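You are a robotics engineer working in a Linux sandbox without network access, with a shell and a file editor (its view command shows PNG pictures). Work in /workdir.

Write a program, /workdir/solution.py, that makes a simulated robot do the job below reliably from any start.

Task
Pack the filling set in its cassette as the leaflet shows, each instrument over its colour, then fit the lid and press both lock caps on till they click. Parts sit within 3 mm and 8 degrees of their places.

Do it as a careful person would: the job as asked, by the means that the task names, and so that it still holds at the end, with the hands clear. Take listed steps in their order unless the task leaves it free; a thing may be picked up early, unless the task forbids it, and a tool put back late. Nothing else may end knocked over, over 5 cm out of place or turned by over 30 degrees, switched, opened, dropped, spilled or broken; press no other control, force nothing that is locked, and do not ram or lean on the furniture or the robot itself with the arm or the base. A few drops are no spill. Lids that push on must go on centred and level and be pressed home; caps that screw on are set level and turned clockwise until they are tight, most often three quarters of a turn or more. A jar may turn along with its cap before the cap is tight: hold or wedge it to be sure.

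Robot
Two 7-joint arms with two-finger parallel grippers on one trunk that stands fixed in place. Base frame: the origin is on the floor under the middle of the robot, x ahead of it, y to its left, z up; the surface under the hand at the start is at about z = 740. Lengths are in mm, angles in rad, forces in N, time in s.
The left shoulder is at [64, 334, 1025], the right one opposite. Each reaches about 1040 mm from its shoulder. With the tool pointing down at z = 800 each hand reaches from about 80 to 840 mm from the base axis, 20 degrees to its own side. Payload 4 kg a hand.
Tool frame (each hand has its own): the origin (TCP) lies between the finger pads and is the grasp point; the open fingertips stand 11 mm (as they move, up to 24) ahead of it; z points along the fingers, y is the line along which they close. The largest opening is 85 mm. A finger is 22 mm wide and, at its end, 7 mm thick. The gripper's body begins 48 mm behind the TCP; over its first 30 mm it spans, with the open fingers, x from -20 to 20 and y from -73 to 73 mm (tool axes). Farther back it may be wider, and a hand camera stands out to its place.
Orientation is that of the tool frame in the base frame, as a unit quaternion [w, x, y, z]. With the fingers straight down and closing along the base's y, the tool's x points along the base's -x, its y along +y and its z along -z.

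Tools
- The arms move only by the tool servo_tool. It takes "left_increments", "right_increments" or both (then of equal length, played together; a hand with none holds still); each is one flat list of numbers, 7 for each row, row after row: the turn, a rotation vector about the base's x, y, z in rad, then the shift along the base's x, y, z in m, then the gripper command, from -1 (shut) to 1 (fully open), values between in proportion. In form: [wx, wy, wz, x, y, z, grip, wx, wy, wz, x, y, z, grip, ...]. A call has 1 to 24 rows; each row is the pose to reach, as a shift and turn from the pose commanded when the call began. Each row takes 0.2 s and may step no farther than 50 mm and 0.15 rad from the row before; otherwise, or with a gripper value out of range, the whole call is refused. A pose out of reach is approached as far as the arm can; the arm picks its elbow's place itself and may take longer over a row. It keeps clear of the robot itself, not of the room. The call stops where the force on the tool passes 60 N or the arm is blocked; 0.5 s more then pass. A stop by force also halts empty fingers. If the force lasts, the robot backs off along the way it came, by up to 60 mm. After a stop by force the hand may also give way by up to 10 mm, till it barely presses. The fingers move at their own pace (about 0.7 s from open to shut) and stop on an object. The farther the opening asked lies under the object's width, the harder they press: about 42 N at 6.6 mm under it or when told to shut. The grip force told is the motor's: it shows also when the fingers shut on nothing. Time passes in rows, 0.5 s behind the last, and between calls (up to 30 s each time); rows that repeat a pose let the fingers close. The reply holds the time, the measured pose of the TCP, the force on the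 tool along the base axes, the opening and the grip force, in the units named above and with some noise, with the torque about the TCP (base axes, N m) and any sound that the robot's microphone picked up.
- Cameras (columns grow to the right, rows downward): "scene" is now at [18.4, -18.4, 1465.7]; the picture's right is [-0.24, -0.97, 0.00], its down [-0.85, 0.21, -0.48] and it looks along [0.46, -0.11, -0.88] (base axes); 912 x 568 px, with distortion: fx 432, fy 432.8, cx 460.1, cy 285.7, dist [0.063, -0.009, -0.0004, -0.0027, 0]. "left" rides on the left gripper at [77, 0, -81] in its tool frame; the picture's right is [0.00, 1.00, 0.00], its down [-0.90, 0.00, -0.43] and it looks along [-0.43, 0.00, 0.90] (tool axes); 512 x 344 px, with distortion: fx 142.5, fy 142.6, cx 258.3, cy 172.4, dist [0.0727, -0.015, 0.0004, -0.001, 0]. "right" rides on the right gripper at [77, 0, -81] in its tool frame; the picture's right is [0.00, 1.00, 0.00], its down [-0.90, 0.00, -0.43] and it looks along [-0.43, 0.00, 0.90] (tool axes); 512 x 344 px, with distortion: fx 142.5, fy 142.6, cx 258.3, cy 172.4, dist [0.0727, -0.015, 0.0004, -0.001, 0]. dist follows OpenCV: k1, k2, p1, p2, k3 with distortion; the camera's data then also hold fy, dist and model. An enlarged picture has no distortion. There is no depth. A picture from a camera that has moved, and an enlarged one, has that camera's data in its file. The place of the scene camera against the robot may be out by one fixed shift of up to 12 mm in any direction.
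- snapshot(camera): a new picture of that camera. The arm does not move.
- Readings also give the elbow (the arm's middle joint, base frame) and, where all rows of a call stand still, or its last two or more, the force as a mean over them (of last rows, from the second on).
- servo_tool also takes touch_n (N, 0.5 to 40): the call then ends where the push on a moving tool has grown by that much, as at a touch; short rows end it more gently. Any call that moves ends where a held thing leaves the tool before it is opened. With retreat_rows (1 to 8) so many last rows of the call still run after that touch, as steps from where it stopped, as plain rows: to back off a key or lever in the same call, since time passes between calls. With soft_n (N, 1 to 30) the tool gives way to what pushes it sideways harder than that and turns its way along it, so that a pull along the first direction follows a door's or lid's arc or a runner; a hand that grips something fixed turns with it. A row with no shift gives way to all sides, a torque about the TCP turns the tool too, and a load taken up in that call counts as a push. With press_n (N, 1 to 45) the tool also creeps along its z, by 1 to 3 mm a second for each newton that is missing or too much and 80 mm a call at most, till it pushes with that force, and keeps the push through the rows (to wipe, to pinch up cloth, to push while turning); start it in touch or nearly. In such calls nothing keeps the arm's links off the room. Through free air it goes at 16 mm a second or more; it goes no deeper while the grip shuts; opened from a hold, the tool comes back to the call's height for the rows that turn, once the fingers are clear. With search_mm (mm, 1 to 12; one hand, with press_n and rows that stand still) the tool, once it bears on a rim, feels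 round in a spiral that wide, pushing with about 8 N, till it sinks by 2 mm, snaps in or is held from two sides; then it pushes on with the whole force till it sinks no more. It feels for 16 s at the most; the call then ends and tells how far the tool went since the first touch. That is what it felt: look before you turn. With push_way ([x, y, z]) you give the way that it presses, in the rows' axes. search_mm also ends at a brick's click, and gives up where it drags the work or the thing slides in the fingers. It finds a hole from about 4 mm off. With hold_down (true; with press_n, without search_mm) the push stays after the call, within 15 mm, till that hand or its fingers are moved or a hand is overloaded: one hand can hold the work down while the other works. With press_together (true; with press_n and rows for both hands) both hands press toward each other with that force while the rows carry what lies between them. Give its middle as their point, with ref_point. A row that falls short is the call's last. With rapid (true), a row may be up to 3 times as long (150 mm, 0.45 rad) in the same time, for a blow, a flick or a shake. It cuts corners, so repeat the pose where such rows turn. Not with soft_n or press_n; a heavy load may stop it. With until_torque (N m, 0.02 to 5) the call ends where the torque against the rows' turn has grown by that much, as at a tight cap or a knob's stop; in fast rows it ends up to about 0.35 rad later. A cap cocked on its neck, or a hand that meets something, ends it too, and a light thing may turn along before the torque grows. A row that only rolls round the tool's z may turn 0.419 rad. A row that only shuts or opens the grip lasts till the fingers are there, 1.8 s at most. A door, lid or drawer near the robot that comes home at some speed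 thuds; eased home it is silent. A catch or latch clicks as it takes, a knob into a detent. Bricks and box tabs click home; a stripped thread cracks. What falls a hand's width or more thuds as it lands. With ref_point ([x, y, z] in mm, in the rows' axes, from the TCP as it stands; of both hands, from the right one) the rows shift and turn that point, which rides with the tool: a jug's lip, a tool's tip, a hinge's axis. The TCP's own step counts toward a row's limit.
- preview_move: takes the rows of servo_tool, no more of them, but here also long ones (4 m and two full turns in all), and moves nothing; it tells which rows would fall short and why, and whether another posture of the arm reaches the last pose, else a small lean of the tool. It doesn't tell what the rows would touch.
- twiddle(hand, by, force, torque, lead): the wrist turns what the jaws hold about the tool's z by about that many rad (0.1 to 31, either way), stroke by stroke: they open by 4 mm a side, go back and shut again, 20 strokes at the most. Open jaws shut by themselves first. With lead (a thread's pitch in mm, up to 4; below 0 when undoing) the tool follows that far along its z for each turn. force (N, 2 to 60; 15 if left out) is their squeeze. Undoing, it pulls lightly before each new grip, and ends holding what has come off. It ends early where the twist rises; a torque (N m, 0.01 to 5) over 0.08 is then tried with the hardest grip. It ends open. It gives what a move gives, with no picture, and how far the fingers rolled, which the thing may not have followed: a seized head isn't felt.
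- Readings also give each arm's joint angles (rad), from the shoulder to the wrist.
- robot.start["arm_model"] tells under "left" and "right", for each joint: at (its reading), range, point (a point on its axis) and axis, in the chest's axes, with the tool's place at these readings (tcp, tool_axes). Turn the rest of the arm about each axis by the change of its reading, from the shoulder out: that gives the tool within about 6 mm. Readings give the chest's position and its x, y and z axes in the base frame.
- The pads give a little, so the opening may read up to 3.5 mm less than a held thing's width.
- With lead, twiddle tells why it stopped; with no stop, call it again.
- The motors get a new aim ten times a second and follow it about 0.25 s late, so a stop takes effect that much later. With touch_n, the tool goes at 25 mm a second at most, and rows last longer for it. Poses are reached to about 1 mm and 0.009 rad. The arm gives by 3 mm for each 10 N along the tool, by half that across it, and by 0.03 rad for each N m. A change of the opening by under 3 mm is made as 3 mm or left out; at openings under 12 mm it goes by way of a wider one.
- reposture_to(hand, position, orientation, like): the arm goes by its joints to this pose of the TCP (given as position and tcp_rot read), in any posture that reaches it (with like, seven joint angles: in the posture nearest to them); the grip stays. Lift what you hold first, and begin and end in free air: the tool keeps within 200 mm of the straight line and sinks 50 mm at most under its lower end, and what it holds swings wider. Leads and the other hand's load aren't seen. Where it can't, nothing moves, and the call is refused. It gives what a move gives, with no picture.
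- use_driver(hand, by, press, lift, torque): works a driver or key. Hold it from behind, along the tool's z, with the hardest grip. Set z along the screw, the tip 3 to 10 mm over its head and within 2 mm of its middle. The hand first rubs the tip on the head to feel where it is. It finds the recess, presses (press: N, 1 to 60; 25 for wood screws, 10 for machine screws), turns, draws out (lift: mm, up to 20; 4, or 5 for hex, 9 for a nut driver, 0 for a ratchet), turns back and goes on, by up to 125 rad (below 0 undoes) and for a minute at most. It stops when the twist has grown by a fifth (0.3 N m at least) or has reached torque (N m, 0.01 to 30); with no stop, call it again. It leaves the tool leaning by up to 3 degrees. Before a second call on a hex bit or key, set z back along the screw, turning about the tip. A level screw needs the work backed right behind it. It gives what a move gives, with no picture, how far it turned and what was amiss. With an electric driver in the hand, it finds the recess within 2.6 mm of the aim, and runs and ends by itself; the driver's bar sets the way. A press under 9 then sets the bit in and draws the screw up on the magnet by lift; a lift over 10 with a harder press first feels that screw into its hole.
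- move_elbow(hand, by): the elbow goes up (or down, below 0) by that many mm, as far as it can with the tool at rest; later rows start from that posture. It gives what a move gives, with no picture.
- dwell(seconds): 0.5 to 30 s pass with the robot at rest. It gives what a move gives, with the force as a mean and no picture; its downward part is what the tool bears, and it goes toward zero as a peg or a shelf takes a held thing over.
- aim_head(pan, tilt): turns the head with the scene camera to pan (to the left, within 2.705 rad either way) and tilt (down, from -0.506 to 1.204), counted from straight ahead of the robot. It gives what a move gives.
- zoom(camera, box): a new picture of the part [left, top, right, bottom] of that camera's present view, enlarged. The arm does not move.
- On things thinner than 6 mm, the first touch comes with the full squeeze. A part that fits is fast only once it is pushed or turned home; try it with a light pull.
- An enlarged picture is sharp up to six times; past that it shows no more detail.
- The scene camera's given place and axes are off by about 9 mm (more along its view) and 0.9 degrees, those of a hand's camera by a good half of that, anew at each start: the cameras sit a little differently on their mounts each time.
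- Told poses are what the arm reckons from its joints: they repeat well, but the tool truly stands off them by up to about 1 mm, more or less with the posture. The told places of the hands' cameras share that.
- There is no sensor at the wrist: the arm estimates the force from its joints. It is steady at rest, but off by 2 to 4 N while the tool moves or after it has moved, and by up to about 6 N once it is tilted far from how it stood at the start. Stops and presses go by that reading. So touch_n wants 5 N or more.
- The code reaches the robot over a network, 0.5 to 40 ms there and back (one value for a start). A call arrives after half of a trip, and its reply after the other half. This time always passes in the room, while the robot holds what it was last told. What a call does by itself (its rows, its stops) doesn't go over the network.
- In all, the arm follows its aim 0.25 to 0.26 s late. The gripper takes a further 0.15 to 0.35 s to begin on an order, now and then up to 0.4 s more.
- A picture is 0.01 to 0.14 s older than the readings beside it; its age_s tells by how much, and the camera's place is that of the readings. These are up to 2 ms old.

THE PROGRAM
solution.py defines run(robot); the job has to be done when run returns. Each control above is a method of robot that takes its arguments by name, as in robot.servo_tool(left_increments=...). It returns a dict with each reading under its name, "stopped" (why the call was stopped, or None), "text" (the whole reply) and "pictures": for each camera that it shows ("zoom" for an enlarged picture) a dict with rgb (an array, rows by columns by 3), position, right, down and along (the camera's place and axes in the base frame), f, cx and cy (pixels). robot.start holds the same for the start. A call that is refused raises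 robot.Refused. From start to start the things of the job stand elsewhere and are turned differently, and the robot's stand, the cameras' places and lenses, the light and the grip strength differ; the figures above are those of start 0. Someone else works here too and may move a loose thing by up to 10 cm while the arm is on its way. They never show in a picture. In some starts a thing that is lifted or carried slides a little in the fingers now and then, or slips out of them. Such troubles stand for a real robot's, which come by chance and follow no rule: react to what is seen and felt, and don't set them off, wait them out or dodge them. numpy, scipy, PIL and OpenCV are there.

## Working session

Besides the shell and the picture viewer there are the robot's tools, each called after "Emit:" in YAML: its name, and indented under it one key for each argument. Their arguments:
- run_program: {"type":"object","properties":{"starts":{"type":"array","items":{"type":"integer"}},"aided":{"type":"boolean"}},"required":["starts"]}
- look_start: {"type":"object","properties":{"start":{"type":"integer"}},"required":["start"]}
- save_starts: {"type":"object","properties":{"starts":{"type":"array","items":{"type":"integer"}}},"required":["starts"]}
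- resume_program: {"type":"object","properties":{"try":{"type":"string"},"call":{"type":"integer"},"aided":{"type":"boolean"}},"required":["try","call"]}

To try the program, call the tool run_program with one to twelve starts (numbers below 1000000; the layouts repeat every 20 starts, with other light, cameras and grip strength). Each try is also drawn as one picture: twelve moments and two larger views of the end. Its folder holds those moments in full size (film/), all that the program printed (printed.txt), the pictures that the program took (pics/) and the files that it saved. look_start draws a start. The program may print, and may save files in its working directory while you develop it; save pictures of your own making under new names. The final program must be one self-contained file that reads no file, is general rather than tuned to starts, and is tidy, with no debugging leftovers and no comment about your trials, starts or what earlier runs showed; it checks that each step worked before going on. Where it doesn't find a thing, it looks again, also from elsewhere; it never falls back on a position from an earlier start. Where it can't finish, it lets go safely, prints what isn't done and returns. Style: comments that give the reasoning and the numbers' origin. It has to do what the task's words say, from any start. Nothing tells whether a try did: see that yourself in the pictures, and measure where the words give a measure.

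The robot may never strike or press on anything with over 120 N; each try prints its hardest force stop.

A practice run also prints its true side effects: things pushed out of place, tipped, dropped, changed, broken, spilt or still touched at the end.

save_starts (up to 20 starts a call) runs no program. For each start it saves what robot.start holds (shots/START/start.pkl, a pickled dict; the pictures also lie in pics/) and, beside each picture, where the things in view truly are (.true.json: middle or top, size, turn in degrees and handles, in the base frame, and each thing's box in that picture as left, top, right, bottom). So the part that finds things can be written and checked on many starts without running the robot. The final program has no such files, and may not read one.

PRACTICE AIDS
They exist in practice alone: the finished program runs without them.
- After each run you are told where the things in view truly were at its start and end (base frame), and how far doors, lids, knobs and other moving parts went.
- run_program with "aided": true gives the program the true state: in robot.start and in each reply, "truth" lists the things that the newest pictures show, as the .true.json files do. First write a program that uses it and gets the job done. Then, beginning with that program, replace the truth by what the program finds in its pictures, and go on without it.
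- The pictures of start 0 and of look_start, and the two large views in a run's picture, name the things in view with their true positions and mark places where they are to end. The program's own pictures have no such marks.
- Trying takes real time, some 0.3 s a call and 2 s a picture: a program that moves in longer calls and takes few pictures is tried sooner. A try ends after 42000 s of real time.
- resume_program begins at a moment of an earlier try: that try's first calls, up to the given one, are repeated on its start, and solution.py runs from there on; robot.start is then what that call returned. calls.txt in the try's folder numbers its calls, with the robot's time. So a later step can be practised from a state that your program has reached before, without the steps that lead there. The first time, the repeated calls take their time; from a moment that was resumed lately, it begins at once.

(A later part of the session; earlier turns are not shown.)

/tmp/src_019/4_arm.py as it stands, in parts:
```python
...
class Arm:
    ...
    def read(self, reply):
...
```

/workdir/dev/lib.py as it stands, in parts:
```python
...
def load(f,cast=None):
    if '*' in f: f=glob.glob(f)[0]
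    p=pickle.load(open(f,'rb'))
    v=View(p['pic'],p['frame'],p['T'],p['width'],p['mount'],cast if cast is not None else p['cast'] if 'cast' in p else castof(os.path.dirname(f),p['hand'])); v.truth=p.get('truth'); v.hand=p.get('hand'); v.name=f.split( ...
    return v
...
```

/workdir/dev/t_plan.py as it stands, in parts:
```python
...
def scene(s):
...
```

```bash
cd /workdir; cat src/4_arm.py src/5_plan.py
```

```text
# ---------------------------------------------------------------- moving

UPPER_ARM, FOREARM = 420.0, 314.0  # from the arm model
SIDE_ROOM = 490.0  # for the joints' middles: the side walls stand at 585, and the links' radius is 65
PARKED, OTHER_SIDE = 370.0, 185.0  # how far out an idle arm waits, and how far toward it the other may work
CLEAR = 60.0  # above everything on the board, the lid's handle on the closed cassette included


class Arm:
    """One arm with its gripper and camera."""

    def __init__(self, robot, side):
        self.robot, self.side = robot, side
        self.outward = 1 if side == "left" else -1
        self.frame = SAME  # the base frame serves till the cassette is found
        self.mount, self.cast = np.zeros(6), np.ones(3)  # the camera's errors
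        self.read(robot.start)
        self.aim, self.asked = self.pose, 85.0  # the commanded pose and opening
        model = robot.start["arm_model"][side]
        self.shoulder = np.add(robot.start["chest position"], [*model["point"][0][:2], 0])
        self.sense = -np.sign(np.dot(model["axis"][6], model["tool_axes"][2]))
        self.lens = robot.start["pictures"][side]
        self.camera = CAMERA.copy()
        self.camera[:3, :3] = self.pose[:3, :3].T @ np.c_[self.lens["right"], self.lens["down"], self.lens["along"]]

    def read(self, reply):
        w, x, y, z = reply[self.side + "_tcp_rot"]
        in_base = shift(reply[self.side + "_position"])
        in_base[:3, :3] = Rotation.from_quat([x, y, z, w]).as_matrix()
        self.pose = inverse(self.frame) @ in_base
        self.elbow = apply(inverse(self.frame), reply[self.side + "_elbow"])
        self.opening = reply[self.side + "_width"]
        self.joints = reply[self.side + "_joint angles"]

    def adopt(self, cassette):
        """Count poses from this newly measured pose of the cassette."""
        self.frame, back = self.frame @ cassette, inverse(cassette)
        self.pose, self.aim, self.shoulder = back @ self.pose, back @ self.aim, apply(back, self.shoulder)

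    def to_wrist(self, pose):
        return apply(pose, WRIST) - self.shoulder

    def easy_heading(self, pose):
        """The heading at which the last joint is in the middle of its range, with the elbow on top."""
        x, y, _ = self.to_wrist(pose)
        return np.degrees(np.arctan2(y, x)) + 180

    def twist(self, pose):
        return wrapped(heading(pose) - self.easy_heading(pose))

    def effort(self, pose):
        """How awkward a pose is: about 1 for each joint that is well toward its limit, infinite beyond."""
        wrist = self.to_wrist(pose)
        reach, raised = np.linalg.norm(wrist), np.linalg.norm(wrist + CLEAR * Z)
        across = -self.outward * (self.easy_heading(pose) - 180)  # beyond 65 the arm has to dodge the chest
        if reach < 275 or max(reach, raised) > 724 or not -85 < across < 65 or abs(self.twist(pose)) > 145:
            return np.inf
        # The elbow can be anywhere on a circle round the line from the shoulder to the wrist.
        centre = wrist * (UPPER_ARM ** 2 - FOREARM ** 2 + reach ** 2) / (2 * reach ** 2)
        side = np.cross(Z, wrist) * np.sqrt((UPPER_ARM ** 2 - centre @ centre) / (wrist[:2] @ wrist[:2]))
        top = np.cross(wrist, side) / reach
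        forearm = wrist - centre - top
        bend = angle(forearm, pose[:3, 2])  # the sixth joint: singular at 0, at its end at 117
        x, y, _ = np.cross(forearm, pose[:3, 2]) @ pose[:3, :3]
        roll = np.degrees(np.arctan2(x, -y))  # the last joint, at its end at 175
        # The robot lets the elbow stray outward from the top, and farther to spare the last joint.
        stray = np.radians(50 if -self.outward * roll > 100 else 20)
        elbow = centre + top * np.cos(stray) + self.outward * side * np.sin(stray)
        out = self.outward * np.r_[(self.shoulder + [elbow, wrist])[:, 1], pose[1, 3]]
        if not 18 < bend < 110 or abs(roll) > 150 or out.max() > SIDE_ROOM or out.min() < -OTHER_SIDE:
            return np.inf
        return ((reach - 500) / 220) ** 6 + (roll / 125) ** 6 + ((bend - 64) / 45) ** 6 + (max(across, 0) / 58) ** 4

    def within_reach(self, pose, spare=0.0):
        """The pose, slid level toward or away from the shoulder till the arm is at ease."""
        wrist = self.to_wrist(pose)
        out = np.linalg.norm(wrist[:2])
        nearest = max(290, 200 + 0.65 * wrist[2])  # any nearer the upper arm stands upright, and may flip
        wanted = np.clip(out, nearest + spare, np.sqrt(705 ** 2 - wrist[2] ** 2) - spare)
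        return shift(*(wrist[:2] * (wanted / out - 1)), 0) @ pose

    def over(self, point, height, about):
        """The upright tool at that height and heading, with its camera nearly above a point."""
        return shift(*point[:2], height) @ turn(Z, about) @ DOWN @ shift(-57, 0, 0)

    def path(self, start, target, step, turn_step):
        """Poses along the straight way, turning the way that keeps the last joint in its range."""
        first, last = (self.easy_heading(pose) + self.twist(pose) for pose in (start, target))
        if start is self.aim:
            wound = self.easy_heading(start) + self.sense * np.degrees(self.joints[6])
            first = wound + wrapped(first - wound)
        upright = turn(Z, -first) @ start
        lean = rotation_between(upright, turn(Z, -last) @ target)
        count = int(max(distance(start, target) / step, (abs(last - first) + np.linalg.norm(lean)) / turn_step)) + 1
        poses = []
        for share in np.arange(1, count + 1) / count:
            poses.append(turn(Z, first + share * (last - first)) @ turn(lean, share) @ upright)
            poses[-1][:3, 3] = (start + share * (target - start))[:3, 3]
        return poses

    def rows(self, poses):
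        to_base, grip = self.frame[:3, :3], np.clip(self.asked / 42.5 - 1, -1, 1)
        rows = [[*to_base @ np.radians(rotation_between(self.aim, pose)), *to_base @ (pose - self.aim)[:3, 3] / 1000,
                 grip] for pose in poses]
        return {self.side + "_increments": np.ravel(rows).tolist()}

    def can_reach(self, targets):
        """Ask the robot whether it could go to these poses one after the other."""
        poses = [self.aim]
        for target in targets:
            poses += self.path(poses[-1], target, 300, 60)
        return "fall short" not in self.robot.preview_move(**self.rows(poses[1:]))["text"]

    def play(self, poses, **options):
        """Send one call, and keep track of the pose that the robot takes as commanded."""
        reply = self.robot.servo_tool(**self.rows(poses), **options)
        self.read(reply)
        start, self.aim = self.aim, poses[-1]
        way = (self.aim - start)[:3, 3]
        if "row's line" in reply["text"] and way.any():
            self.aim = shift(way * ((self.pose - self.aim)[:3, 3] @ way) / (way @ way)) @ self.aim
        elif reply["stopped"] or "press_n" in options:
            self.aim = self.pose
        return reply

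    def move(self, target, opening=None, step=45.0, **options):
        """Go straight to a pose; tells whether the tool got there."""
        self.asked = self.asked if opening is None else opening
        poses = self.path(self.aim, target, step, 8) + [target] * 2  # a row may turn by 8.6; the last two settle
        for begin in range(0, len(poses), 24):
            if self.play(poses[begin:begin + 24], **options)["stopped"]:
                return False
        error = np.r_[(self.pose - target)[:3, 3], rotation_between(target, self.pose)]
        if np.linalg.norm(error) > 3:
            self.aim = self.pose
            return False
        # The joints' steps leave 0.25 mm of scatter, so only a share of an error is taken as lasting.
        self.aim = nudged(self.aim, 0.3 * error)
        return True

    def travel(self, target, opening=None):
        """A long move through free air, in stages, so that the elbow can't stray as far as a side wall."""
        self.asked = self.asked if opening is None else opening
        poses = self.path(self.aim, target, 45, 8)
        while True:
            sideways = np.cross(Z, self.to_wrist(self.pose))
            if abs((self.elbow - self.shoulder) @ sideways) > 95 * np.linalg.norm(sideways):
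                self.read(self.robot.move_elbow(hand=self.side, by=200))
            if len(poses) <= 8:
                return self.move(target)
            if self.play(poses[:6])["stopped"]:
                return False
            poses = poses[6:]

    def at_ease(self, y):
        """A high pose in the middle of the reach."""
        place = shift(self.shoulder[0] + 410, y, 200)
        return place @ turn(Z, self.easy_heading(place @ DOWN)) @ DOWN

    def unwind(self):
        """Take the posture that the planner counts on: the elbow on top, and no joint wound up."""
        ready = self.at_ease(self.outward * 260)
        in_base = self.frame @ ready
        x, y, z, w = Rotation.from_matrix(in_base[:3, :3]).as_quat()
        self.read(self.robot.reposture_to(hand=self.side, position=in_base[:3, 3].tolist(), orientation=[w, x, y, z],
                                          like=[0, 0.4, 0, 1.6, 0, 1.2, 0]))
        self.aim = self.pose

    def park(self):
        """Get out of the other arm's way."""
        if self.joints[1] < 0:
            self.travel(self.at_ease(self.outward * 260))
            self.unwind()
        self.travel(self.at_ease(self.outward * PARKED), 0)

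    def grip(self, opening):
        self.asked = opening
        self.play([self.aim])

    def feel_down(self, target, beyond, step=2.0):
        """Lower the tool to a pose and at most that far beyond; tells how high above it the tool bore.

        The arm gives by up to 3 mm for each 10 N, and its pose is read far more finely than its force. So
        a touch shows as a lag, and steps of 2 mm keep the push under about 12 N.
        """
        for height in np.arange(-beyond, max((self.aim - target)[2, 3] - 1, 1 - beyond), step)[::-1]:
            stopped = self.play([shift(0, 0, height) @ target])["stopped"]
            if stopped or (self.pose - self.aim)[2, 3] > 1.2:
                break
        return (self.pose - target)[2, 3]

    def look(self, points, margin=0.0):
        """An enlarged picture that holds these points with a margin around them."""
        size = np.array(self.lens["rgb"].shape[1::-1])
        around = (np.reshape(points, (-1, 1, 3)) + box((-margin, margin), (-margin, margin), [0])).reshape(-1, 3)
        local = apply(inverse(self.pose @ nudged(self.camera, self.mount)), around)
        flat = np.clip(local[:, :2] / np.maximum(local[:, 2:], 1), -1.5, 1.5)
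        squared = np.sum(flat ** 2, axis=1, keepdims=True)
        k1, k2 = self.lens["dist"][:2]
        pixels = flat * (1 + k1 * squared + k2 * squared ** 2) * self.lens["f"] + [self.lens["cx"], self.lens["cy"]]
        # More than four times only blurs the edges; less than 1.4 times only adds the gripper and the room.
        half = size / 2 * np.clip((np.ptp(pixels, axis=0) / size).max(), 1 / 4, 1 / 1.4)
        middle = np.clip((pixels.min(axis=0) + pixels.max(axis=0)) / 2, half, size - half)
        corners = np.r_[middle - half, middle + half].round().astype(int).tolist()
        picture = self.robot.zoom(camera=self.side, box=corners)["pictures"]["zoom"]
        return View(picture, self.frame, self.pose, self.opening, self.mount, self.cast)


# ---------------------------------------------------------------- planning

MARGIN, RELEASE = 7.0, 3.5  # how much wider than a part the fingers open to take it, and to let it go
Plan = namedtuple("Plan", "arm hold source target")  # source and target are poses of the part


def lifted(tool, part=None, pose=None):
    """The tool, raised till it and the part that it holds in that pose clear everything."""
    corners = apply(tool, gripper(0).corners)
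    if part:
        corners = np.vstack([corners, apply(pose, part.shape.corners)])
    return shift(0, 0, max(CLEAR - corners[:, 2].min(), 0)) @ tool


def backed(tool):
    """The tool drawn back along its axis, with the fingers off the part."""
    return tool @ shift(0, 0, -28)


class Stop:
    """A pose of a part, and what it costs each arm to work there with each hold.

    The cost is that of the best of the part's spins, and the pose with that spin is kept beside it.
    """

    def __init__(self, part, pose, arms, things, final=False):
        self.cost, self.poses = np.full((len(arms), len(part.holds)), np.inf), {}
        for spin, (h, hold) in itertools.product(part.spins, enumerate(part.holds)):
            spun = pose @ turn(Z, spin)
            tool = spun @ hold.tool
            # The tool may lean by 53, but less at the seat, since the arm's error grows with it; the pads by 37.
            if angle(tool[:3, 2], -Z) > (36 if final else 53) or abs(tool[2, 1]) > 0.6:
                continue
            costs = np.array([arm.effort(tool) for arm in arms]) + angle(tool[:3, 2], -Z) / 10 + hold.penalty
            if np.any(costs < self.cost[:, h]):
                shut, narrow, wide = (clearance(gripper(hold.width + more), tool, things)
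                                      for more in (0, RELEASE, MARGIN))
                # A finger that brushes a wall as it lets go does no harm; one that comes to fetch must be free.
                if min(shut, narrow + 1.5 * final) < 0.3:
                    continue
                costs += max(2.5 - min(shut, narrow if final else max(wide, 0)), 0) ** 2
                for a in np.flatnonzero(costs < self.cost[:, h]):
                    self.cost[a, h], self.poses[a, h] = costs[a], spun


def free_poses(part, things):
    """Poses on the board with room for the part and the fingers round it: for each turn, a few well apart."""
    places, things = grid(*BOARD.T, 10), [(thing, pose) for thing, pose in things if thing is not FURNITURE]
    taken = KDTree(np.vstack([apply(pose, thing.points)[:, :2] for thing, pose in things]))
    for rest, about in itertools.product(part.rests[:2], range(0, 360, 30)):
        alike = len(part.spins) if rest is SAME else 1  # the turns that this one stands for
        if about >= 360 / alike:
            continue
        pose = turn(Z, about) @ rest
        outline = places[:, None] + apply(pose, part.shape.points[::len(part.shape.points) // 40])[:, :2]
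        room = taken.query(outline)[0].min(axis=1)
        free = np.all((outline > BOARD[0]) & (outline < BOARD[1]), axis=(1, 2)) & ~over_cassette(places) & (room > 8)
        merit = np.minimum(room, 45) - np.linalg.norm(places - part.pose[:2, 3], axis=1) / 20
        chosen = []
        for place in places[free][np.argsort(-merit[free])]:
            if (len(chosen) < 2 + alike and all(np.linalg.norm(place - other) > 120 for other in chosen)
                    and clearance(part.shape, shift(*place, 0) @ pose, things) > 4):
                chosen.append(place)
                yield shift(*place, 0) @ pose


def plans(part, arms, extra, things):
    """Ways to bring a part to its seat, or a step nearer to it, the best first; extra is a cost for each arm.

    Where no one hold suits both ends, the part is set down on the board, turned or stood up, once or twice.
    """
    source, seat = Stop(part, part.pose, arms, things), Stop(part, part.seat, arms, things, final=True)
    source.cost += np.reshape(extra, (-1, 1))
    # How high a part lies in the cassette is hard to see, so from there it had better go by way of the board.
    regrasp, direct = 15.0, 30.0 * (over_cassette(part.pose[:2, 3]) and part.shape is not LID)
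    onward = {seat: 0.0}
    if np.min(source.cost + seat.cost) + direct > regrasp and part.shape is not CARD:  # the card would fall over
        poses = [*free_poses(part, things), *([] if part.home is None else [part.home])]
        stops = [Stop(part, pose, arms, things) for pose in poses]
        for _ in range(2):
            onward = {stop: regrasp + min(np.min(stop.cost + then.cost) + rest for then, rest in onward.items())
                      for stop in stops} | {seat: 0.0}
    onward[seat] = direct
    choices = [(source.cost[key] + stop.cost[key] + rest, key, stop)
               for stop, rest in onward.items() for key in source.poses.keys() & stop.poses.keys()]
    for cost, (a, h), stop in sorted(choices, key=lambda choice: choice[0]):
        if np.isfinite(cost):
            yield Plan(arms[a], part.holds[h], source.poses[a, h], stop.poses[a, h])
```

```bash
cd /workdir; cat src/6_job.py; cat dev/harness.py
```

```text
# ---------------------------------------------------------------- the job

STATIONS = [np.array([-70, y, 0.0]) for y in (70, 250, -70, -250)]  # the views from these cover the bench
# Places to try round a seat, along and across the part. The rims leave about 0.8 mm either way.
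NUDGES = sorted(itertools.product((0, 1.2, -1.2, 2.4, -2.4), (0, 1.1, -1.1, 2.2, -2.2)), key=np.linalg.norm)[:21]


class Unfinished(Exception):
    """The job can't go on."""


class Job:
    def __init__(self, robot):
        self.arms = [Arm(robot, side) for side in ("left", "right")]
        self.arm = None  # the one that is at work; the other is parked
        self.contents, self.lid, self.caps = filling_set()
        self.parts = [*self.contents, self.lid, *self.caps]
        self.fixtures = [(FURNITURE, SAME), (CASSETTE, SAME), (RIMS, SAME)]
        self.begun = False  # till then nothing can lie in the cassette

    def others(self, part):
        known = [other for other in self.parts if other is not part and other.pose is not None]
        return self.fixtures + [(other.shape, other.pose) for other in known]

    def use(self, arm):
        if self.arm not in (None, arm):
            self.arm.park()
        self.arm = arm
        return arm

    # ------------------------------------------------------------ getting to know the bench

    def find_frame(self):
        """Find the cassette roughly: the hands start high enough to see the whole table."""
        guess = shift(560, 0, 740 - TABLE)
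        for step in (0, 1, -1):
            for arm in self.arms:
                if step:
                    arm.travel(arm.within_reach(arm.over([500 + 80 * step, arm.outward * 200], 1000, 180)))
                seen = find_cassette(arm.look(guess[:3, 3], 200), guess, 300, 20)
                if seen is not None:
                    for each in self.arms:
                        each.adopt(shift(seen[:3, 3]) @ turn(Z, yaw(seen)))
                        each.unwind()
                        each.park()
                    return
        raise Unfinished("the cassette is not to be seen")

    def calibrate(self, arm):
        """Feel the height of the empty cassette's floor, then view the cassette from several sides."""
        floor = shift(-40, 0, FLOOR + fingertip(0)) @ turn(Z, arm.easy_heading(DOWN)) @ DOWN
        arm.travel(lifted(floor), 0)
        arm.move(shift(0, 0, 24) @ floor)
        arm.adopt(shift(0, 0, arm.feel_down(floor, 24)))
        arm.move(lifted(arm.aim))
        views = []
        for height in (130, 170):
            # Turning on one spot would not tell a twist of the camera from a twist of the cassette.
            for twist, x, y, rise in ((-110, -50, 50, 0), (-35, 30, -50, 40), (35, 30, 50, 0), (110, -50, -50, 40)):
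                arm.travel(arm.within_reach(arm.over([x, y], height + rise, arm.easy_heading(DOWN) + twist)))
                views.append(arm.look([0, 0, 0], 100))
            result = calibrate(views)
            if result:
                arm.mount, arm.cast = result[0], colour_cast(views)
                return arm.adopt(result[1])
        raise Unfinished(f"the {arm.side} hand's camera can't make out the cassette")

    def inspect(self, point, span=None):
        """Two views of a place, wide ones or of that span round it.

        They lie apart on a slant, which gives depth to edges of any direction.
        """
        near = self.arms[int(point[1] < 0)]
        arm = self.use(near if self.arm is None or abs(point[1]) > 60 else self.arm)
        height = 200 if span is None else 80 + span
        about = 180 + arm.outward * (90 if abs(point[1]) > 280 else -90)  # near a wall the wrist keeps inward
        middle = arm.within_reach(arm.over(point, height, about), 45)
        views = []
        for step in (-0.15 * height, 0.15 * height):
            arm.travel(shift(step, step * arm.outward, 0) @ middle)
            views.append(arm.look(point + box((-200, 190), (-130, 130), [0])) if span is None else arm.look(point, span))
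        return views

    def surfaces(self, places):
        """These places, sorted by the heights at which a part may lie there."""
        board = np.all((places > BOARD[0]) & (places < BOARD[1]), axis=1)
        cassette = over_cassette(places)
        tops = [RIM + 3] if self.lid.packed else [FLOOR, 7, 20]  # the lid, or the floor, rims and instruments
        return ([(0, places[board & ~cassette]), (TABLE, places[~board])]
                + [(top, places[cassette]) for top in tops if self.begun])

    def candidates(self, part, point, views):
        places = grid(BENCH[:, 0], np.clip([point[1] - 170, point[1] + 170], *BENCH[:, 1]))
        return spot(part, views, self.others(part), self.surfaces(places))

    def scrutinised(self, part, doubtful):
        """The best fit near a doubtful one, in pictures from close by."""
        x, y, _ = middle = part.middle(doubtful.pose)
        views = self.inspect(middle, part.shape.radius + 25)
        surfaces = self.surfaces(grid((x - 25, x + 25), (y - 25, y + 25)))
        return best_of(spot(part, views, self.others(part), surfaces))

    def find(self, part, seen=()):
        """Look for a part in views that were taken before, then where it was last, then all over the bench."""
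        last = part.middle(part.seat if part.pose is None else part.pose) * [1, 1, 0]
        tour = [last, *sorted(STATIONS, key=lambda station: np.linalg.norm(station - last))]
        best = Fit(FAIR, None)
        for point, views in itertools.chain(seen, ((point, self.inspect(point)) for point in tour)):
            for fit in self.candidates(part, point, views)[:3]:
                if best.agreement < GOOD and fit.agreement > best.agreement - DOUBT:
                    best = best_of([best, fit if fit.agreement > GOOD else self.scrutinised(part, fit)])
            if best.agreement >= GOOD:
                break
        if best.pose is None:
            raise Unfinished(f"the {part.name} is not to be seen")
        part.pose = part.levelled(best.pose)

    def survey(self):
        """Calibrate both cameras and find every part.

        The unmistakable ones come first, so that their edges can't be taken for the others.
        """
        self.find_frame()
        seen = []
        for arm, points in zip(self.arms, (STATIONS[:2], STATIONS[2:])):
            self.calibrate(self.use(arm))
            seen += [(point, self.inspect(point)) for point in points]
        order = sorted(self.parts, key=lambda part: (part.colour == "grey", -part.shape.radius))
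        for part in order:
            fit = best_of(fit for point, views in seen for fit in self.candidates(part, point, views))
            if fit.agreement > GOOD:
                part.pose = part.levelled(fit.pose)
                if part.stand:
                    part.home = part.pose
                    self.fixtures.append((part.stand, part.home))
        for part in order:
            if part.pose is None:
                self.find(part, seen[::-1])
        self.begun = True

    # ------------------------------------------------------------ handling a part

    def choose(self, part):
        """The best plan that the robot says it can carry out."""
        extra = [0.7 * (arm is not self.arm) for arm in self.arms]
        for plan in itertools.islice(plans(part, self.arms, extra, self.others(part)), 30):
            source, target = plan.source @ plan.hold.tool, plan.target @ plan.hold.tool
            if self.use(plan.arm).can_reach([lifted(backed(source)), source, lifted(target, part, plan.target),
                                             target, lifted(backed(target))]):
                return plan
        raise Unfinished(f"the {part.name} can't be gripped where it lies")

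    def sight(self, part, pose):
        """The part as it shows from where the arm stands, if it is near that pose."""
        span = max(6, part.shape.radius / 2.5)  # a long part also fits fairly well when slid along itself
        fit = follow(part.shape, pose, self.arm.look(apply(pose, part.shape.corners), 12), self.others(part), span)
        return part.unspun(fit.pose, pose) if fit.agreement > FAIR else None

    def holding(self, hold):
        """The pads give by up to 3.5 mm. An opening wider than the part means that something else is caught too."""
        return -min(4, hold.width / 2) < self.arm.opening - hold.width < 1.5

    def let_go(self, opening):
        self.arm.grip(opening)
        self.arm.move(backed(self.arm.aim), step=15)
        self.arm.move(lifted(self.arm.aim))

    def take(self, part, plan):
        """Grip the part if two looks on the way down show it lying still; returns its pose, or else None."""
        arm, hold, pose = self.arm, plan.hold, plan.source
        roomy = clearance(gripper(hold.width + MARGIN), pose @ hold.tool, self.others(part) + [(part.shape, pose)]) > 1
        opening = hold.width + (MARGIN if roomy else RELEASE)
        arrived = arm.travel(lifted(backed(pose @ hold.tool)), opening)
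        for tolerance in (6, 2.5):
            pose, before = self.sight(part, pose) if arrived else None, pose
            if pose is None or part.apart(pose, before)[0] > tolerance:
                arm.move(lifted(arm.aim))
                return None
            tool = pose @ hold.tool
            arrived = arm.move(backed(tool) if tolerance == 6 else tool, step=10, touch_n=10)
        if arrived:
            arm.grip(0)
            if self.holding(hold):
                return pose
        self.let_go(opening)
        return None

    def refit(self, part, hold, target):
        """Measure the cassette and the held part in one picture; returns the hold as it truly is, or else None.

        The cassette has some play, the arm's error varies with its posture, and the board may have been moved.
        """
        shape, pose = (LID, self.lid.seat) if self.lid.packed else (CASSETTE, SAME)
        held = self.arm.pose @ inverse(hold.tool)
        view = self.arm.look(np.vstack([box((-95, 95), (-95, 95), [pose[2, 3]]), apply(held, part.shape.corners)]), 5)
        hold = as_held(part, hold, view)
        if part is self.lid:  # it hides the cassette
            return hold
        others = [(other.shape, other.pose) for other in self.parts if other.packed and other.shape is not shape]
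        for span, arms in ((4, [self.arm]), (100, self.arms)):
            fit = follow(shape, pose, view, others + [(part.shape, held)], span)
            if fit.agreement > GOOD:
                for arm in arms:
                    arm.adopt(fit.pose @ inverse(pose))
                return hold if self.arm.move(lifted(target @ hold.tool, part, target)) else None
        return None

    def lower(self, part, hold, target):
        """Carry the part to a pose and feel it into place; tells whether it is down."""
        arm = self.arm
        arm.move(lifted(arm.aim, part, arm.aim @ inverse(hold.tool)), step=20)
        if not (self.holding(hold) and arm.travel(lifted(target @ hold.tool, part, target))):
            return False
        if part.apart(target, part.seat)[0] > 1:
            return self.set_down(hold, target, np.inf)  # anywhere else, it is down where it touches
        hold = self.refit(part, hold, target)
        if hold is None:
            return False
        return self.slot_in(hold, target) if part.shape is CARD else self.set_down(hold, target, part.leeway)

    def set_down(self, hold, target, leeway):
        arm = self.arm
        for along, across in NUDGES:
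            tool = target @ shift(along, across, 0) @ hold.tool
            arm.move(shift(0, 0, 14) @ tool, step=10, touch_n=10)  # just above the pins, teeth and rims
            if not self.holding(hold):
                return False
            height = arm.feel_down(tool, 4)
            if height < leeway:
                arm.move(shift(0, 0, height - 0.3) @ tool)
                return True
            arm.move(shift(0, 0, max(height + 4, 14)) @ tool)
        return False

    def slot_in(self, hold, target):
        """Feel the card in between its rails and end posts, which are 8 high and leave it 0.4 mm all round.

        Tilted, its lower corner finds the gap between the rails while both ends are clear of the posts.
        Then that corner is pushed against its post, and the other end swings down just inside the other.
        """
        arm, tilted = self.arm, shift(0, 0, 6.8) @ turn(Y, -7) @ hold.tool
        for across in (0, 0.6, -0.6, 1.2, -1.2, 1.8, -1.8, 0.3, -0.3, 0.9, -0.9, 1.5, -1.5, 2.2, -2.2):
            arm.move(target @ shift(4, across, 6) @ tilted, step=10, touch_n=10)
            if not self.holding(hold):
                return False
            if arm.feel_down(target @ shift(4, across, 0) @ tilted, 0, 1.5) > 1.5:  # on a rail it stands 3 higher
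                continue
            for along in (-1.2, -3):
                arm.move(target @ shift(along, across, 0) @ tilted, step=2)
                if arm.feel_down(target @ shift(along, across, 0) @ hold.tool, 0) < 4:
                    arm.move(target @ shift(along + 1.2, across, 0) @ hold.tool)
                    return True
            arm.move(shift(0, 0, 8) @ arm.aim)
        return False

    def seated(self, part):
        """Within two thirds of the 3 mm and 8 degrees allowed."""
        off, turned = part.apart(part.pose, part.seat)
        return off < 2 and turned < 5.5

    def pack(self, part):
        sure = True
        for _ in range(10):
            if not sure:
                self.find(part)
            if self.seated(part):
                part.packed = True
                return
            plan = self.choose(part)
            source, sure = self.take(part, plan), False
            if source is None:
                part.holds = [hold._replace(penalty=hold.penalty + 2 * (hold is plan.hold)) for hold in part.holds]
                continue
            down = self.lower(part, plan.hold, plan.target)
            if not down and self.holding(plan.hold):
                self.lower(part, plan.hold, source)  # back, for a fresh grip
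            part.pose = self.arm.pose @ inverse(plan.hold.tool)
            self.let_go(plan.hold.width + RELEASE)
            seen = self.sight(part, plan.target) if down else None
            if seen is not None:
                part.pose, sure = part.levelled(seen), True
        raise Unfinished(f"the {part.name} won't go into its place")

    def check_contents(self):
        """Before the lid hides them: are all parts still where they were put? A doubt gets a closer look."""
        def in_place(part, views):
            fit = refine(part.shape, part.seat, views, self.others(part), slack=3)
            return fit.agreement > FAIR and part.apart(fit.pose, part.seat)[0] < 2.5

        wide = self.inspect(np.zeros(3))
        for part in self.contents:
            if not (in_place(part, wide) or in_place(part, self.inspect(part.middle(part.seat), part.shape.radius + 25))):
                part.packed = False
                self.find(part)
                self.pack(part)

    def press(self, cap):
        """Press a cap home with the shut fingertips: in their grip it would slide before it clicks."""
        top = cap.seat @ shift(0, 0, 15 + fingertip(0))
        arm = self.use(self.arms[int(top[1, 3] < 0)])
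        tool = top @ turn(Z, arm.easy_heading(top @ DOWN)) @ DOWN
        arm.travel(lifted(tool), 0)
        arm.move(shift(0, 0, 8) @ tool)
        before, clicked = arm.feel_down(tool, 6), False
        for depth in range(2, 20, 2):  # the arm gives 3 mm for 10 N, so this ends at about 55 N
            reply = arm.play([shift(0, 0, before - depth) @ tool])
            clicked = "snap" in reply["text"] or "click" in reply["text"]
            if clicked or reply["stopped"]:
                break
        arm.move(shift(0, 0, 4) @ tool, step=5)
        after = arm.feel_down(tool, 6)
        arm.move(lifted(tool))
        return clicked or after < -1.2  # home is 2 mm below where the cap rests

    def work(self):
        self.survey()
        for part in self.contents:
            self.pack(part)
        self.check_contents()
        self.pack(self.lid)
        for cap in self.caps:
            self.pack(cap)
            cap.packed = self.press(cap) or self.press(cap)


def run(robot):
    job = Job(robot)
    try:
        job.work()
    except (Unfinished, robot.Refused) as trouble:
        print("Stopped:", trouble)
    if job.arm:
        job.arm.move(lifted(job.arm.aim))
        job.arm.park()
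    missing = [part.name for part in job.parts if not part.packed]
    print("Not done: " + ", ".join(missing) if missing else "The set is packed and locked.")


# ---- development logging only
import pickle as _pk, time as _time
np.set_printoptions(precision=2, suppress=True, linewidth=250)
_L = open('log.txt', 'w', buffering=1); _S = dict(n=0, truth=[], clock=0, calls=0, job=None, tag='', t0=_time.time())
def _log(*a): print(f"[{_S['calls']:4d} {_S['clock']:6.1f}]", *a, file=_L)
def _fmt(p): return 'None' if p is None else f"({p[0,3]:.1f},{p[1,3]:.1f},{p[2,3]:.1f}|{yaw(p):.1f} t{angle(p[:3,2],Z):.0f})"
def _true(part):
    key = part.colour + ' handled' if 'instr' in part.name else part.name
    C = _S.get('C', np.zeros(3))
    return [(np.round(np.array(t['centre']) - C).astype(int).tolist(), t['yaw'], t['tilt']) for t in _S['truth'] if key in t['name']]
class _Robot:
    def __init__(s, r):
        s._r = r; s.start = r.start; s.Refused = r.Refused
        for t in r.start.get('truth') or []:
            if 'cassette' in t['name']: _S['C'] = np.array(t['centre']) * [1, 1, 0] + [0, 0, 750]
    def __getattr__(s, k):
        f = getattr(s._r, k)
        def g(**kw):
            key = [x for x in kw if x.endswith('_increments')]
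            if k == 'servo_tool' and _S.get('drop') is not None:
                rows = np.reshape(kw[key[0]], (-1, 7)).copy()
                if _S['drop'] < len(rows):
                    n = _S.pop('drop'); rows = np.vstack([rows, rows[-1:], rows[-1:]])[:n + 3]
                    rows[n:, 6] = min(1, (_S['job'].arm.opening + 14) / 42.5 - 1)
                    f(**{key[0]: rows.ravel().tolist()}); o = f(**{key[0]: [0, 0, 0, 0, 0, 0, -1]}); _S['calls'] += 2
                    o['stopped'] = 'dropped'; _S['reply'] = o; _log('DROP'); return o
                _S['drop'] -= len(rows)
            o = f(**kw); _S['calls'] += 1; _S['clock'] = o.get('clock', _S['clock'])
            if k == 'zoom': _S['truth'] = o.get('truth') or []; _S['pic'] = o['pictures']['zoom']
            else:
                _S['reply'] = o
                extra = [l for l in o['text'].split('\n') if not l.startswith(('left', 'right', 'chest', 'head', 'clock', 'stops so')) or 'short' in l]
                if (extra or o.get('stopped')) and 'every row' not in o['text']: _log('   !', k, o.get('stopped'), str(extra)[:230])
            return o
        return g
def _wrap(cls, name, after):
    f = getattr(cls, name) if cls else globals()[name]
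    def g(*a, **k):
        if cls is Job: _S['job'] = a[0]; _S['tag'] = name + ('_' + a[1].name.split()[0] if len(a) > 1 and isinstance(a[1], Part) else '')
        r = f(*a, **k); after(r, *a, **k); return r
    setattr(cls, name, g) if cls else globals().__setitem__(name, g)
def _look(v, arm, *a):
    _S['n'] += 1; j = _S['job']
    _pk.dump(dict(pic=_S['pic'], frame=arm.frame, T=arm.pose, width=arm.opening, mount=arm.mount, cast=arm.cast, hand=arm.side, truth=_S['truth'], C=_S.get('C'),
                  poses=[p.pose for p in j.parts], packed=[p.packed for p in j.parts], fixtures=[f[1] for f in j.fixtures]), open(f"{_S['n']:03d}_{_S['tag']}.pkl", 'wb'))
_wrap(Arm, 'look', _look)
_wrap(Arm, 'feel_down', lambda r, arm, t, *a: _log(f'   feel {r:.2f} off', (arm.pose - t)[:2, 3], 'lag', round((arm.pose - arm.aim)[2, 3], 2), 'F', _S['reply'][arm.side + '_wrist_force'], 'w', arm.opening))
_wrap(Arm, 'move', lambda r, arm, t, *a, **k: r or _log('   MOVE FAILED', (arm.pose - t)[:3, 3], rotation_between(t, arm.pose), arm.joints))
_wrap(Arm, 'grip', lambda r, arm, o: _log('   grip', o, arm.opening, _S['reply'][arm.side + '_grip_force']))
_wrap(None, 'follow', lambda r, shape, pose, *a, **k: _log(f"   follow #{_S['n']} {r.agreement:.2f}", _fmt(pose), '->', _fmt(r.pose)))
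_wrap(None, 'spot', lambda r, part, *a: best_of(r).agreement < .33 or _log(f"   spot #{_S['n']} {part.name}", [f'{f.agreement:.2f}' + _fmt(f.pose) for f in r[:2]]))
_wrap(Job, 'calibrate', lambda r, j, arm: _log('cal', arm.side, arm.mount, arm.frame[:3, 3] - _S.get('C', 0), round(yaw(arm.frame), 2)))
_wrap(Job, 'survey', lambda r, j: _log('survey', [(p.name[:4], _fmt(p.pose)) for p in j.parts], f"{_time.time()-_S['t0']:.0f}s"))
_wrap(Job, 'inspect', lambda r, j, p, *a: _log('inspect', p, a, j.arm.side))
_wrap(Job, 'find', lambda r, j, p, *a: _log('FIND', p.name, _fmt(p.pose), _true(p)))
_wrap(Job, 'choose', lambda r, j, p: _log('plan', p.name, r.arm.side, _fmt(r.source), _fmt(r.target), 'w', r.hold.width, 'lean', round(angle((r.source @ r.hold.tool)[:3, 2], -Z)), round(angle((r.target @ r.hold.tool)[:3, 2], -Z))))
_wrap(Job, 'sight', lambda r, j, p, pose: _log('     true', _true(p)) if _S['truth'] else None)
_wrap(Job, 'refit', lambda r, j, p, h, t: _log('     held', _fmt(j.arm.pose @ inverse(h.tool)), p.middle(j.arm.pose @ inverse(h.tool)).round(1), j.arm.opening, _true(p)))
def _held(r, part, hold, view):
    e = view.tool @ inverse(hold.tool); R = np.kron(np.eye(2), view.tool[:3, :3]); a = view.tool @ inverse(r.tool)
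    d = lambda q: np.round(np.r_[part.middle(q) - part.middle(e), rotation_between(e, part.unspun(q, e))] @ R, 1).tolist()
    fa = refine(part.shape, a, [view], (), BETWEEN_PADS @ R.T / 10); fb = refine(part.shape, e, [view], (), np.diag([5, 1, 5, 2, 10, 2.]) @ R.T, 3)
    _log(f'     inhand {fa.agreement:.2f}', d(a), f'slid {fb.agreement:.2f}', d(fb.pose)); _S['hold'] = hold
_wrap(None, 'as_held', _held)
_wrap(Job, 'take', lambda r, j, p, pl: r is not None or _log('TAKE FAILED', p.name))
_wrap(Job, 'lower', lambda r, j, p, *a: r or _log('LOWER FAILED', p.name, j.arm.opening))
_wrap(Job, 'pack', lambda r, j, p: _log('packed', p.name, _fmt(p.pose)))
_wrap(Job, 'check_contents', lambda r, j: _log('checked'))
_wrap(Job, 'press', lambda r, j, p: _log('pressed', r))
_lower, _pack, _choose, _init, _survey = Job.lower, Job.pack, Job.choose, Job.__init__, Job.survey
_rng = np.random.default_rng(_SEED if _SEED else None); _dropped = set()
def _l(j, part, hold, target):
    if any(w in part.name for w in _DROP) and id(part) not in _dropped:
        _dropped.add(id(part)); a = j.arm
        _S['drop'] = int(_rng.integers(2, 6 + len(a.path(lifted(a.aim), lifted(target @ hold.tool), 45, 8))))
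    r = _lower(j, part, hold, target); _S.pop('drop', None); return r
def _p(j, part):
    if _STATE and part.packed: return
    try: _pack(j, part)
    except Unfinished as e:
        if not _DROP: raise
        _log('UNFINISHED', e, _true(part)); _S['lost'] = _S.get('lost', 0) + 1
        if 'rack' in part.name or _S['lost'] > 2: raise
_AF = 'outward side frame mount cast pose aim asked shoulder sense lens camera elbow opening joints'.split()
def _c(j, part):
    _pk.dump(dict(calls=_S['calls'], C=_S.get('C'), arms=[{k: ({**a.lens, 'rgb': a.lens['rgb'] * 0} if k == 'lens' else getattr(a, k)) for k in _AF} for a in j.arms], arm=j.arms.index(j.arm),
                  parts=[(p.pose, p.home, p.packed) for p in j.parts]), open(f"state_{_S['calls']}.pkl", 'wb'))
    return _choose(j, part)
def _i(j, robot):
    if not _STATE: return _init(j, robot)
    import zlib, base64
    st = _pk.loads(zlib.decompress(base64.b64decode(_STATE))); _S.update(calls=st['calls'], C=st['C'], job=j)
    j.arms = [Arm.__new__(Arm) for _ in st['arms']]
    for a, d in zip(j.arms, st['arms']): a.__dict__.update({'cast': np.ones(3)}, **d, robot=robot)
    j.arm = j.arms[st['arm']]; j.contents, j.lid, j.caps = filling_set(); j.parts = [*j.contents, j.lid, *j.caps]; j.begun = True
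    j.fixtures = [(FURNITURE, SAME), (CASSETTE, SAME), (RIMS, SAME)]
    for p, (p.pose, p.home, p.packed) in zip(j.parts, st['parts']):
        if p.home is not None: j.fixtures.append((p.stand, p.home))
Job.lower, Job.pack, Job.choose, Job.__init__ = _l, _p, _c, _i
if _STATE:
    Job.survey = lambda j: None; _check = Job.check_contents; Job.check_contents = lambda j: j.lid.packed or _check(j)
_run = run
def run(robot):
    _run(_Robot(robot)); _log('end', f"{_time.time()-_S['t0']:.0f}s")
```

```bash
cd /workdir; ls; ls shots | head -30; python - <<'E'
import json,glob,numpy as np
for s in sorted(glob.glob('shots/*'),key=lambda x:int(x.split('/')[1]))[:20]:
    T={}
    for f in glob.glob(s+'/pics/*.true.json'):
        d=json.load(open(f))
        d=d if isinstance(d,list) else d.get('things',d)
        for t in d: T.setdefault(t['name'],t)
    c=[t for n,t in T.items() if 'cassette' in n and 'lid' not in n][0]
    C=np.array(c['centre'])
    print(s,C,[(n[:18],(np.array(t['centre'])-C).round().tolist(),t.get('size')) for n,t in T.items() if not any(k in n for k in('cassette','rack','handled','cap','card','pot','holder','lid'))])
E
```

```text
build.sh
dev
pics
runs
shots
solution.py
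src
start0
t1.py
t2.py
t3.py
t4.py
t5.py
t6.py
t_true.py
0
1
10
11
12
13
14
15
16
17
18
19
2
3
4
5
6
7
8
9
shots/0 [474. -85. 771.] [('work board', [-58.0, 0.0, -20.0], [680.0, 320.0, 22.0])]
shots/1 [474. -35. 771.] [('leaflet', [228.0, -4.0, 102.0], [420.0, 193.0, 265.0])]
shots/2 [474.  15. 771.] [('leaflet', [221.0, -24.0, 102.0], [420.0, 193.0, 265.0])]
shots/3 [524. -85. 771.] [('work board', [-58.0, 0.0, -20.0], [680.0, 320.0, 22.0])]
shots/4 [574. -85. 771.] [('work board', [-58.0, 0.0, -20.0], [680.0, 320.0, 22.0])]
shots/5 [524.  15. 771.] [('work board', [-58.0, 0.0, -20.0], [680.0, 320.0, 22.0])]
shots/6 [524.  15. 771.] [('work board', [-58.0, 0.0, -20.0], [680.0, 320.0, 22.0])]
shots/7 [524. -85. 771.] [('work board', [-58.0, 0.0, -20.0], [680.0, 320.0, 22.0])]
shots/8 [524. -85. 771.] [('work board', [-58.0, 0.0, -20.0], [680.0, 320.0, 22.0])]
shots/9 [474. -35. 771.] [('leaflet', [229.0, -46.0, 102.0], [420.0, 193.0, 265.0])]
shots/10 [474. -35. 771.] [('work board', [-58.0, 0.0, -20.0], [680.0, 320.0, 22.0])]
shots/11 [474. -35. 771.] [('leaflet', [218.0, -8.0, 102.0], [420.0, 193.0, 265.0])]
shots/12 [474. -35. 771.] [('leaflet', [223.0, 2.0, 102.0], [420.0, 193.0, 265.0])]
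shots/13 [474. -35. 771.] [('work board', [-58.0, 0.0, -20.0], [680.0, 320.0, 22.0])]
shots/14 [574.  15. 771.] [('work board', [-58.0, 0.0, -20.0], [680.0, 320.0, 22.0])]
shots/15 [474. -85. 771.] [('leaflet', [226.0, 7.0, 102.0], [420.0, 193.0, 265.0])]
shots/16 [474.  15. 771.] [('leaflet', [226.0, -51.0, 102.0], [420.0, 193.0, 265.0])]
shots/17 [574. -35. 771.] [('work board', [-58.0, 0.0, -20.0], [680.0, 320.0, 22.0])]
shots/18 [474. -35. 771.] [('work board', [-58.0, 0.0, -20.0], [680.0, 320.0, 22.0])]
shots/19 [674. -35. 771.] [('work board', [-58.0, 0.0, -20.0], [680.0, 320.0, 22.0])]
```

```bash
cd /workdir; ls shots/1 shots/1/pics; python - <<'E'
import json,glob,numpy as np
d=json.load(open(glob.glob('shots/1/pics/*scene.true.json')[0]))
print(type(d)); 
for t in (d if isinstance(d,list) else d['things']): print(t['name'], t['centre'], t.get('size'))
E
grep -il "tub" -r runs/*/printed.txt runs/*/*.txt 2>/dev/null | head; grep -rh -i "linen" runs/*/*.txt runs/*/*.json 2>/dev/null | cut -c1-300 | sort | uniq | head -30
```

```text
shots/1:
pics
start.pkl

shots/1/pics:
000_left.json
000_left.png
000_left.true.json
000_right.json
000_right.png
000_right.true.json
000_scene.json
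000_scene.png
000_scene.true.json
<class 'dict'>
small bur holder [320.0, 125.0, 762.0] [40.0, 18.0, 25.0]
small steel pot [243.0, 4.0, 756.0] [22.0, 22.0, 24.0]
indicator card [291.0, -100.0, 762.0] [36.0, 2.0, 24.0]
notched rack [338.0, 20.0, 759.0] [12.0, 146.0, 19.0]
notched rack [288.0, 20.0, 759.0] [12.0, 146.0, 19.0]
red handled mirror [361.0, -291.0, 763.0] [138.0, 19.0, 9.0]
orange handled probe [451.0, -290.0, 763.0] [137.0, 9.0, 9.0]
yellow handled probe [540.0, -289.0, 763.0] [135.0, 12.0, 9.0]
green handled excavator [316.0, -277.0, 763.0] [162.0, 9.0, 9.0]
blue handled plugger [496.0, -277.0, 763.0] [160.0, 9.0, 9.0]
purple handled burnisher [406.0, -277.0, 763.0] [157.0, 9.0, 9.0]
slotted steel lid [470.0, 264.0, 760.0] [244.0, 190.0, 21.0]
lock cap [287.0, 264.0, 757.0] [18.0, 18.0, 15.0]
lock cap [281.0, 174.0, 757.0] [18.0, 18.0, 15.0]
leaflet [702.0, -39.0, 873.0] [420.0, 193.0, 265.0]
filling set cassette [474.0, -35.0, 771.0] [244.0, 190.0, 42.0]
```

View /workdir/start0/pics/000_scene.png

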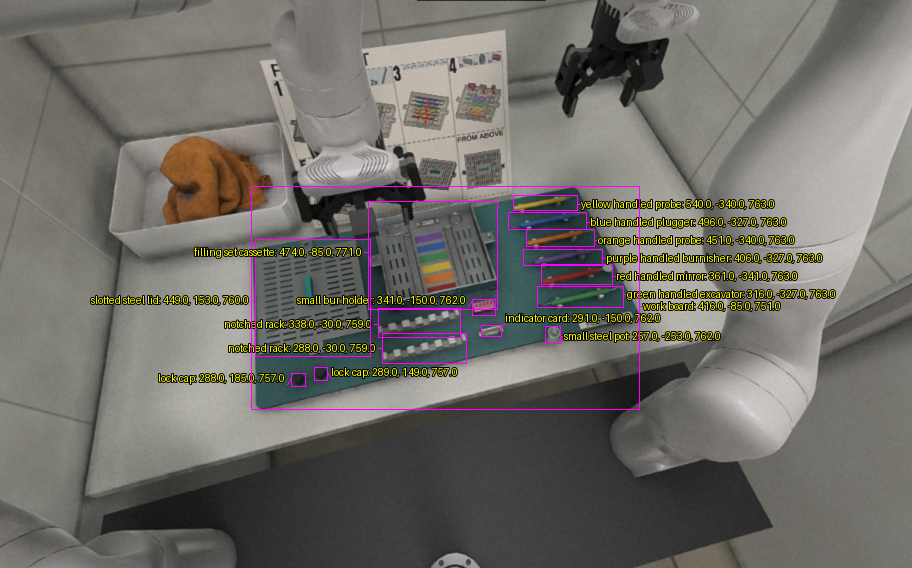

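```bash
cd /workdir; cp -r src /tmp/src_025; cat dev/t_plan.py; cat dev/t_survey.py | head -40; python - <<'E'
import re
p='src/2_parts.py'; s=open(p).read()
print(s[:50])
p='src/2_parts.py'
import glob
for f in glob.glob('src/[0-9]_*.py'):
    s=open(f).read()
    if 'CAP = Shape' in s: print(f)
E
```

```text
exec(open('/workdir/dev/lib.py').read())
import json,sys
class R: pass
def scene(s):
    L={}
    for c in ['scene','left','right']:
        for t in json.load(open(f'shots/{s}/pics/000_{c}.true.json'))['things']: L[t['name'],tuple(t['centre'])]=t
    L=list(L.values()); r=R(); r.start=pickle.load(open(f'shots/{s}/start.pkl','rb'))
    C=np.array([t for t in L if 'cassette' in t['name']][0]['centre'])*[1,1,0]+[0,0,750]
    j=newjob(); j.arms=[Arm(r,h) for h in('left','right')]; j.C=C
    for a in j.arms: a.adopt(shift(C))
    for p in j.parts:
        key=p.colour+' handled' if 'instr' in p.name else p.name
        t=[t for t in L if key in t['name']][0]; L.remove(t); P=np.array(t['centre'])-C
        if 'instr' in p.name: p.pose=shift(P[0],-242,13)@turn(Z,-90)
        elif p.name=='pot' and t['tilt']>10: p.pose=shift(P)@turn(Z,0 if s==14 else 180)@turn(Y,t['tilt'])@shift(0,0,-14 if t['tilt']<80 else -12)
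        else: p.pose=p.levelled(shift(P[0],P[1],0)@turn(Z,t['yaw']+(0 if p.name=='card' or 'holder' in p.name else 90)))
        if p.stand: j.fixtures.append((p.stand,p.pose)); p.home=p.pose
    return j
def chain(j,p,quiet=False):
    out=[]; last=None
    for k in range(4):
        things=j.others(p)
        pl=next(plans(p,j.arms,[0,0],things),None)
        if pl is None: out.append(p.name+' NONE'); break
        a,b=pl.source@pl.hold.tool,pl.target@pl.hold.tool; seat=distance(pl.target,p.seat)<.1
        g=[min(clearance(gripper(pl.hold.width+m),T,things),9) for T,m in((a,MARGIN),(b,RELEASE))]
        h=[i for i,x in enumerate(p.holds) if x is pl.hold][0]
        txt=(f" l{angle(a[:3,2],-Z):.0f}/{angle(b[:3,2],-Z):.0f}" if angle(a[:3,2],-Z)+angle(b[:3,2],-Z)>1 else '')+(f" g{g[0]:.1f}/{g[1]:.1f}" if g[0]<2 else '')+(f' p{pl.hold.penalty:.0f}' if pl.hold.penalty else '')+('' if seat else f' w{pl.hold.width}->{fmt(pl.target)}')
        if txt or not quiet or k: out.append(f"{p.name[:4]}:{pl.arm.side[0]}"+txt)
        p.pose=p.levelled(pl.target)
        if seat: break
    p.pose=p.seat
    return out
if __name__=='__main__':
  for s in (map(int,sys.argv[1:]) if sys.argv[1:] else range(20)):
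    j=scene(s); t0=time.time()
    print(s,j.C[:2],'|'.join(x for p in j.parts for x in chain(j,p,True)),f'{time.time()-t0:.0f}s',flush=True)
exec(open('/workdir/dev/lib.py').read())
cv2.setNumThreads(1)
for d in sys.argv[1:]:
    vs=[load(f) for f in sorted(glob.glob(d+'/*_inspect.pkl'))[:8]]
    if len(vs)<8: continue
    j=newjob(); t0=time.time(); out=[]
    for part in sorted(j.parts,key=lambda part:(part.colour not in HUES,part.shape is POT,-part.shape.radius)):
        t1=time.time()
        fits=[f for k in range(4) for f in j.candidates(part,STATIONS[k],vs[2*k:2*k+2])]; T=trueof(part,vs)
        def err(f):
            d=[(part.middle(f.pose)-t[0]) for t in T]
            if 'instr' in part.name: return np.hypot(d[0][0],f.pose[1,3]+242)
            return min(np.linalg.norm(x[:2]) for x in d)+(9 if part.shape is POT and T[0][2]>60 and f.pose[0,2]>-.8 else 0)
        good=best_of(f for f in fits if err(f)<4); bad=best_of(f for f in fits if err(f)>=4)
        out.append(f"{part.name[:3]} {good.agreement:.2f}/{bad.agreement:.2f}".replace('0.','.')+(f" {fmt(bad.pose)}" if bad.agreement>good.agreement-.05 else '')+(f' {time.time()-t1:.0f}s' if time.time()-t1>20 else ''))
        if good.pose is not None: part.pose=part.levelled(good.pose)
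    print(d[-2:],' '.join(out),f'{time.time()-t0:.0f}s',flush=True)
# ------------------------------------------------
src/2_parts.py
```

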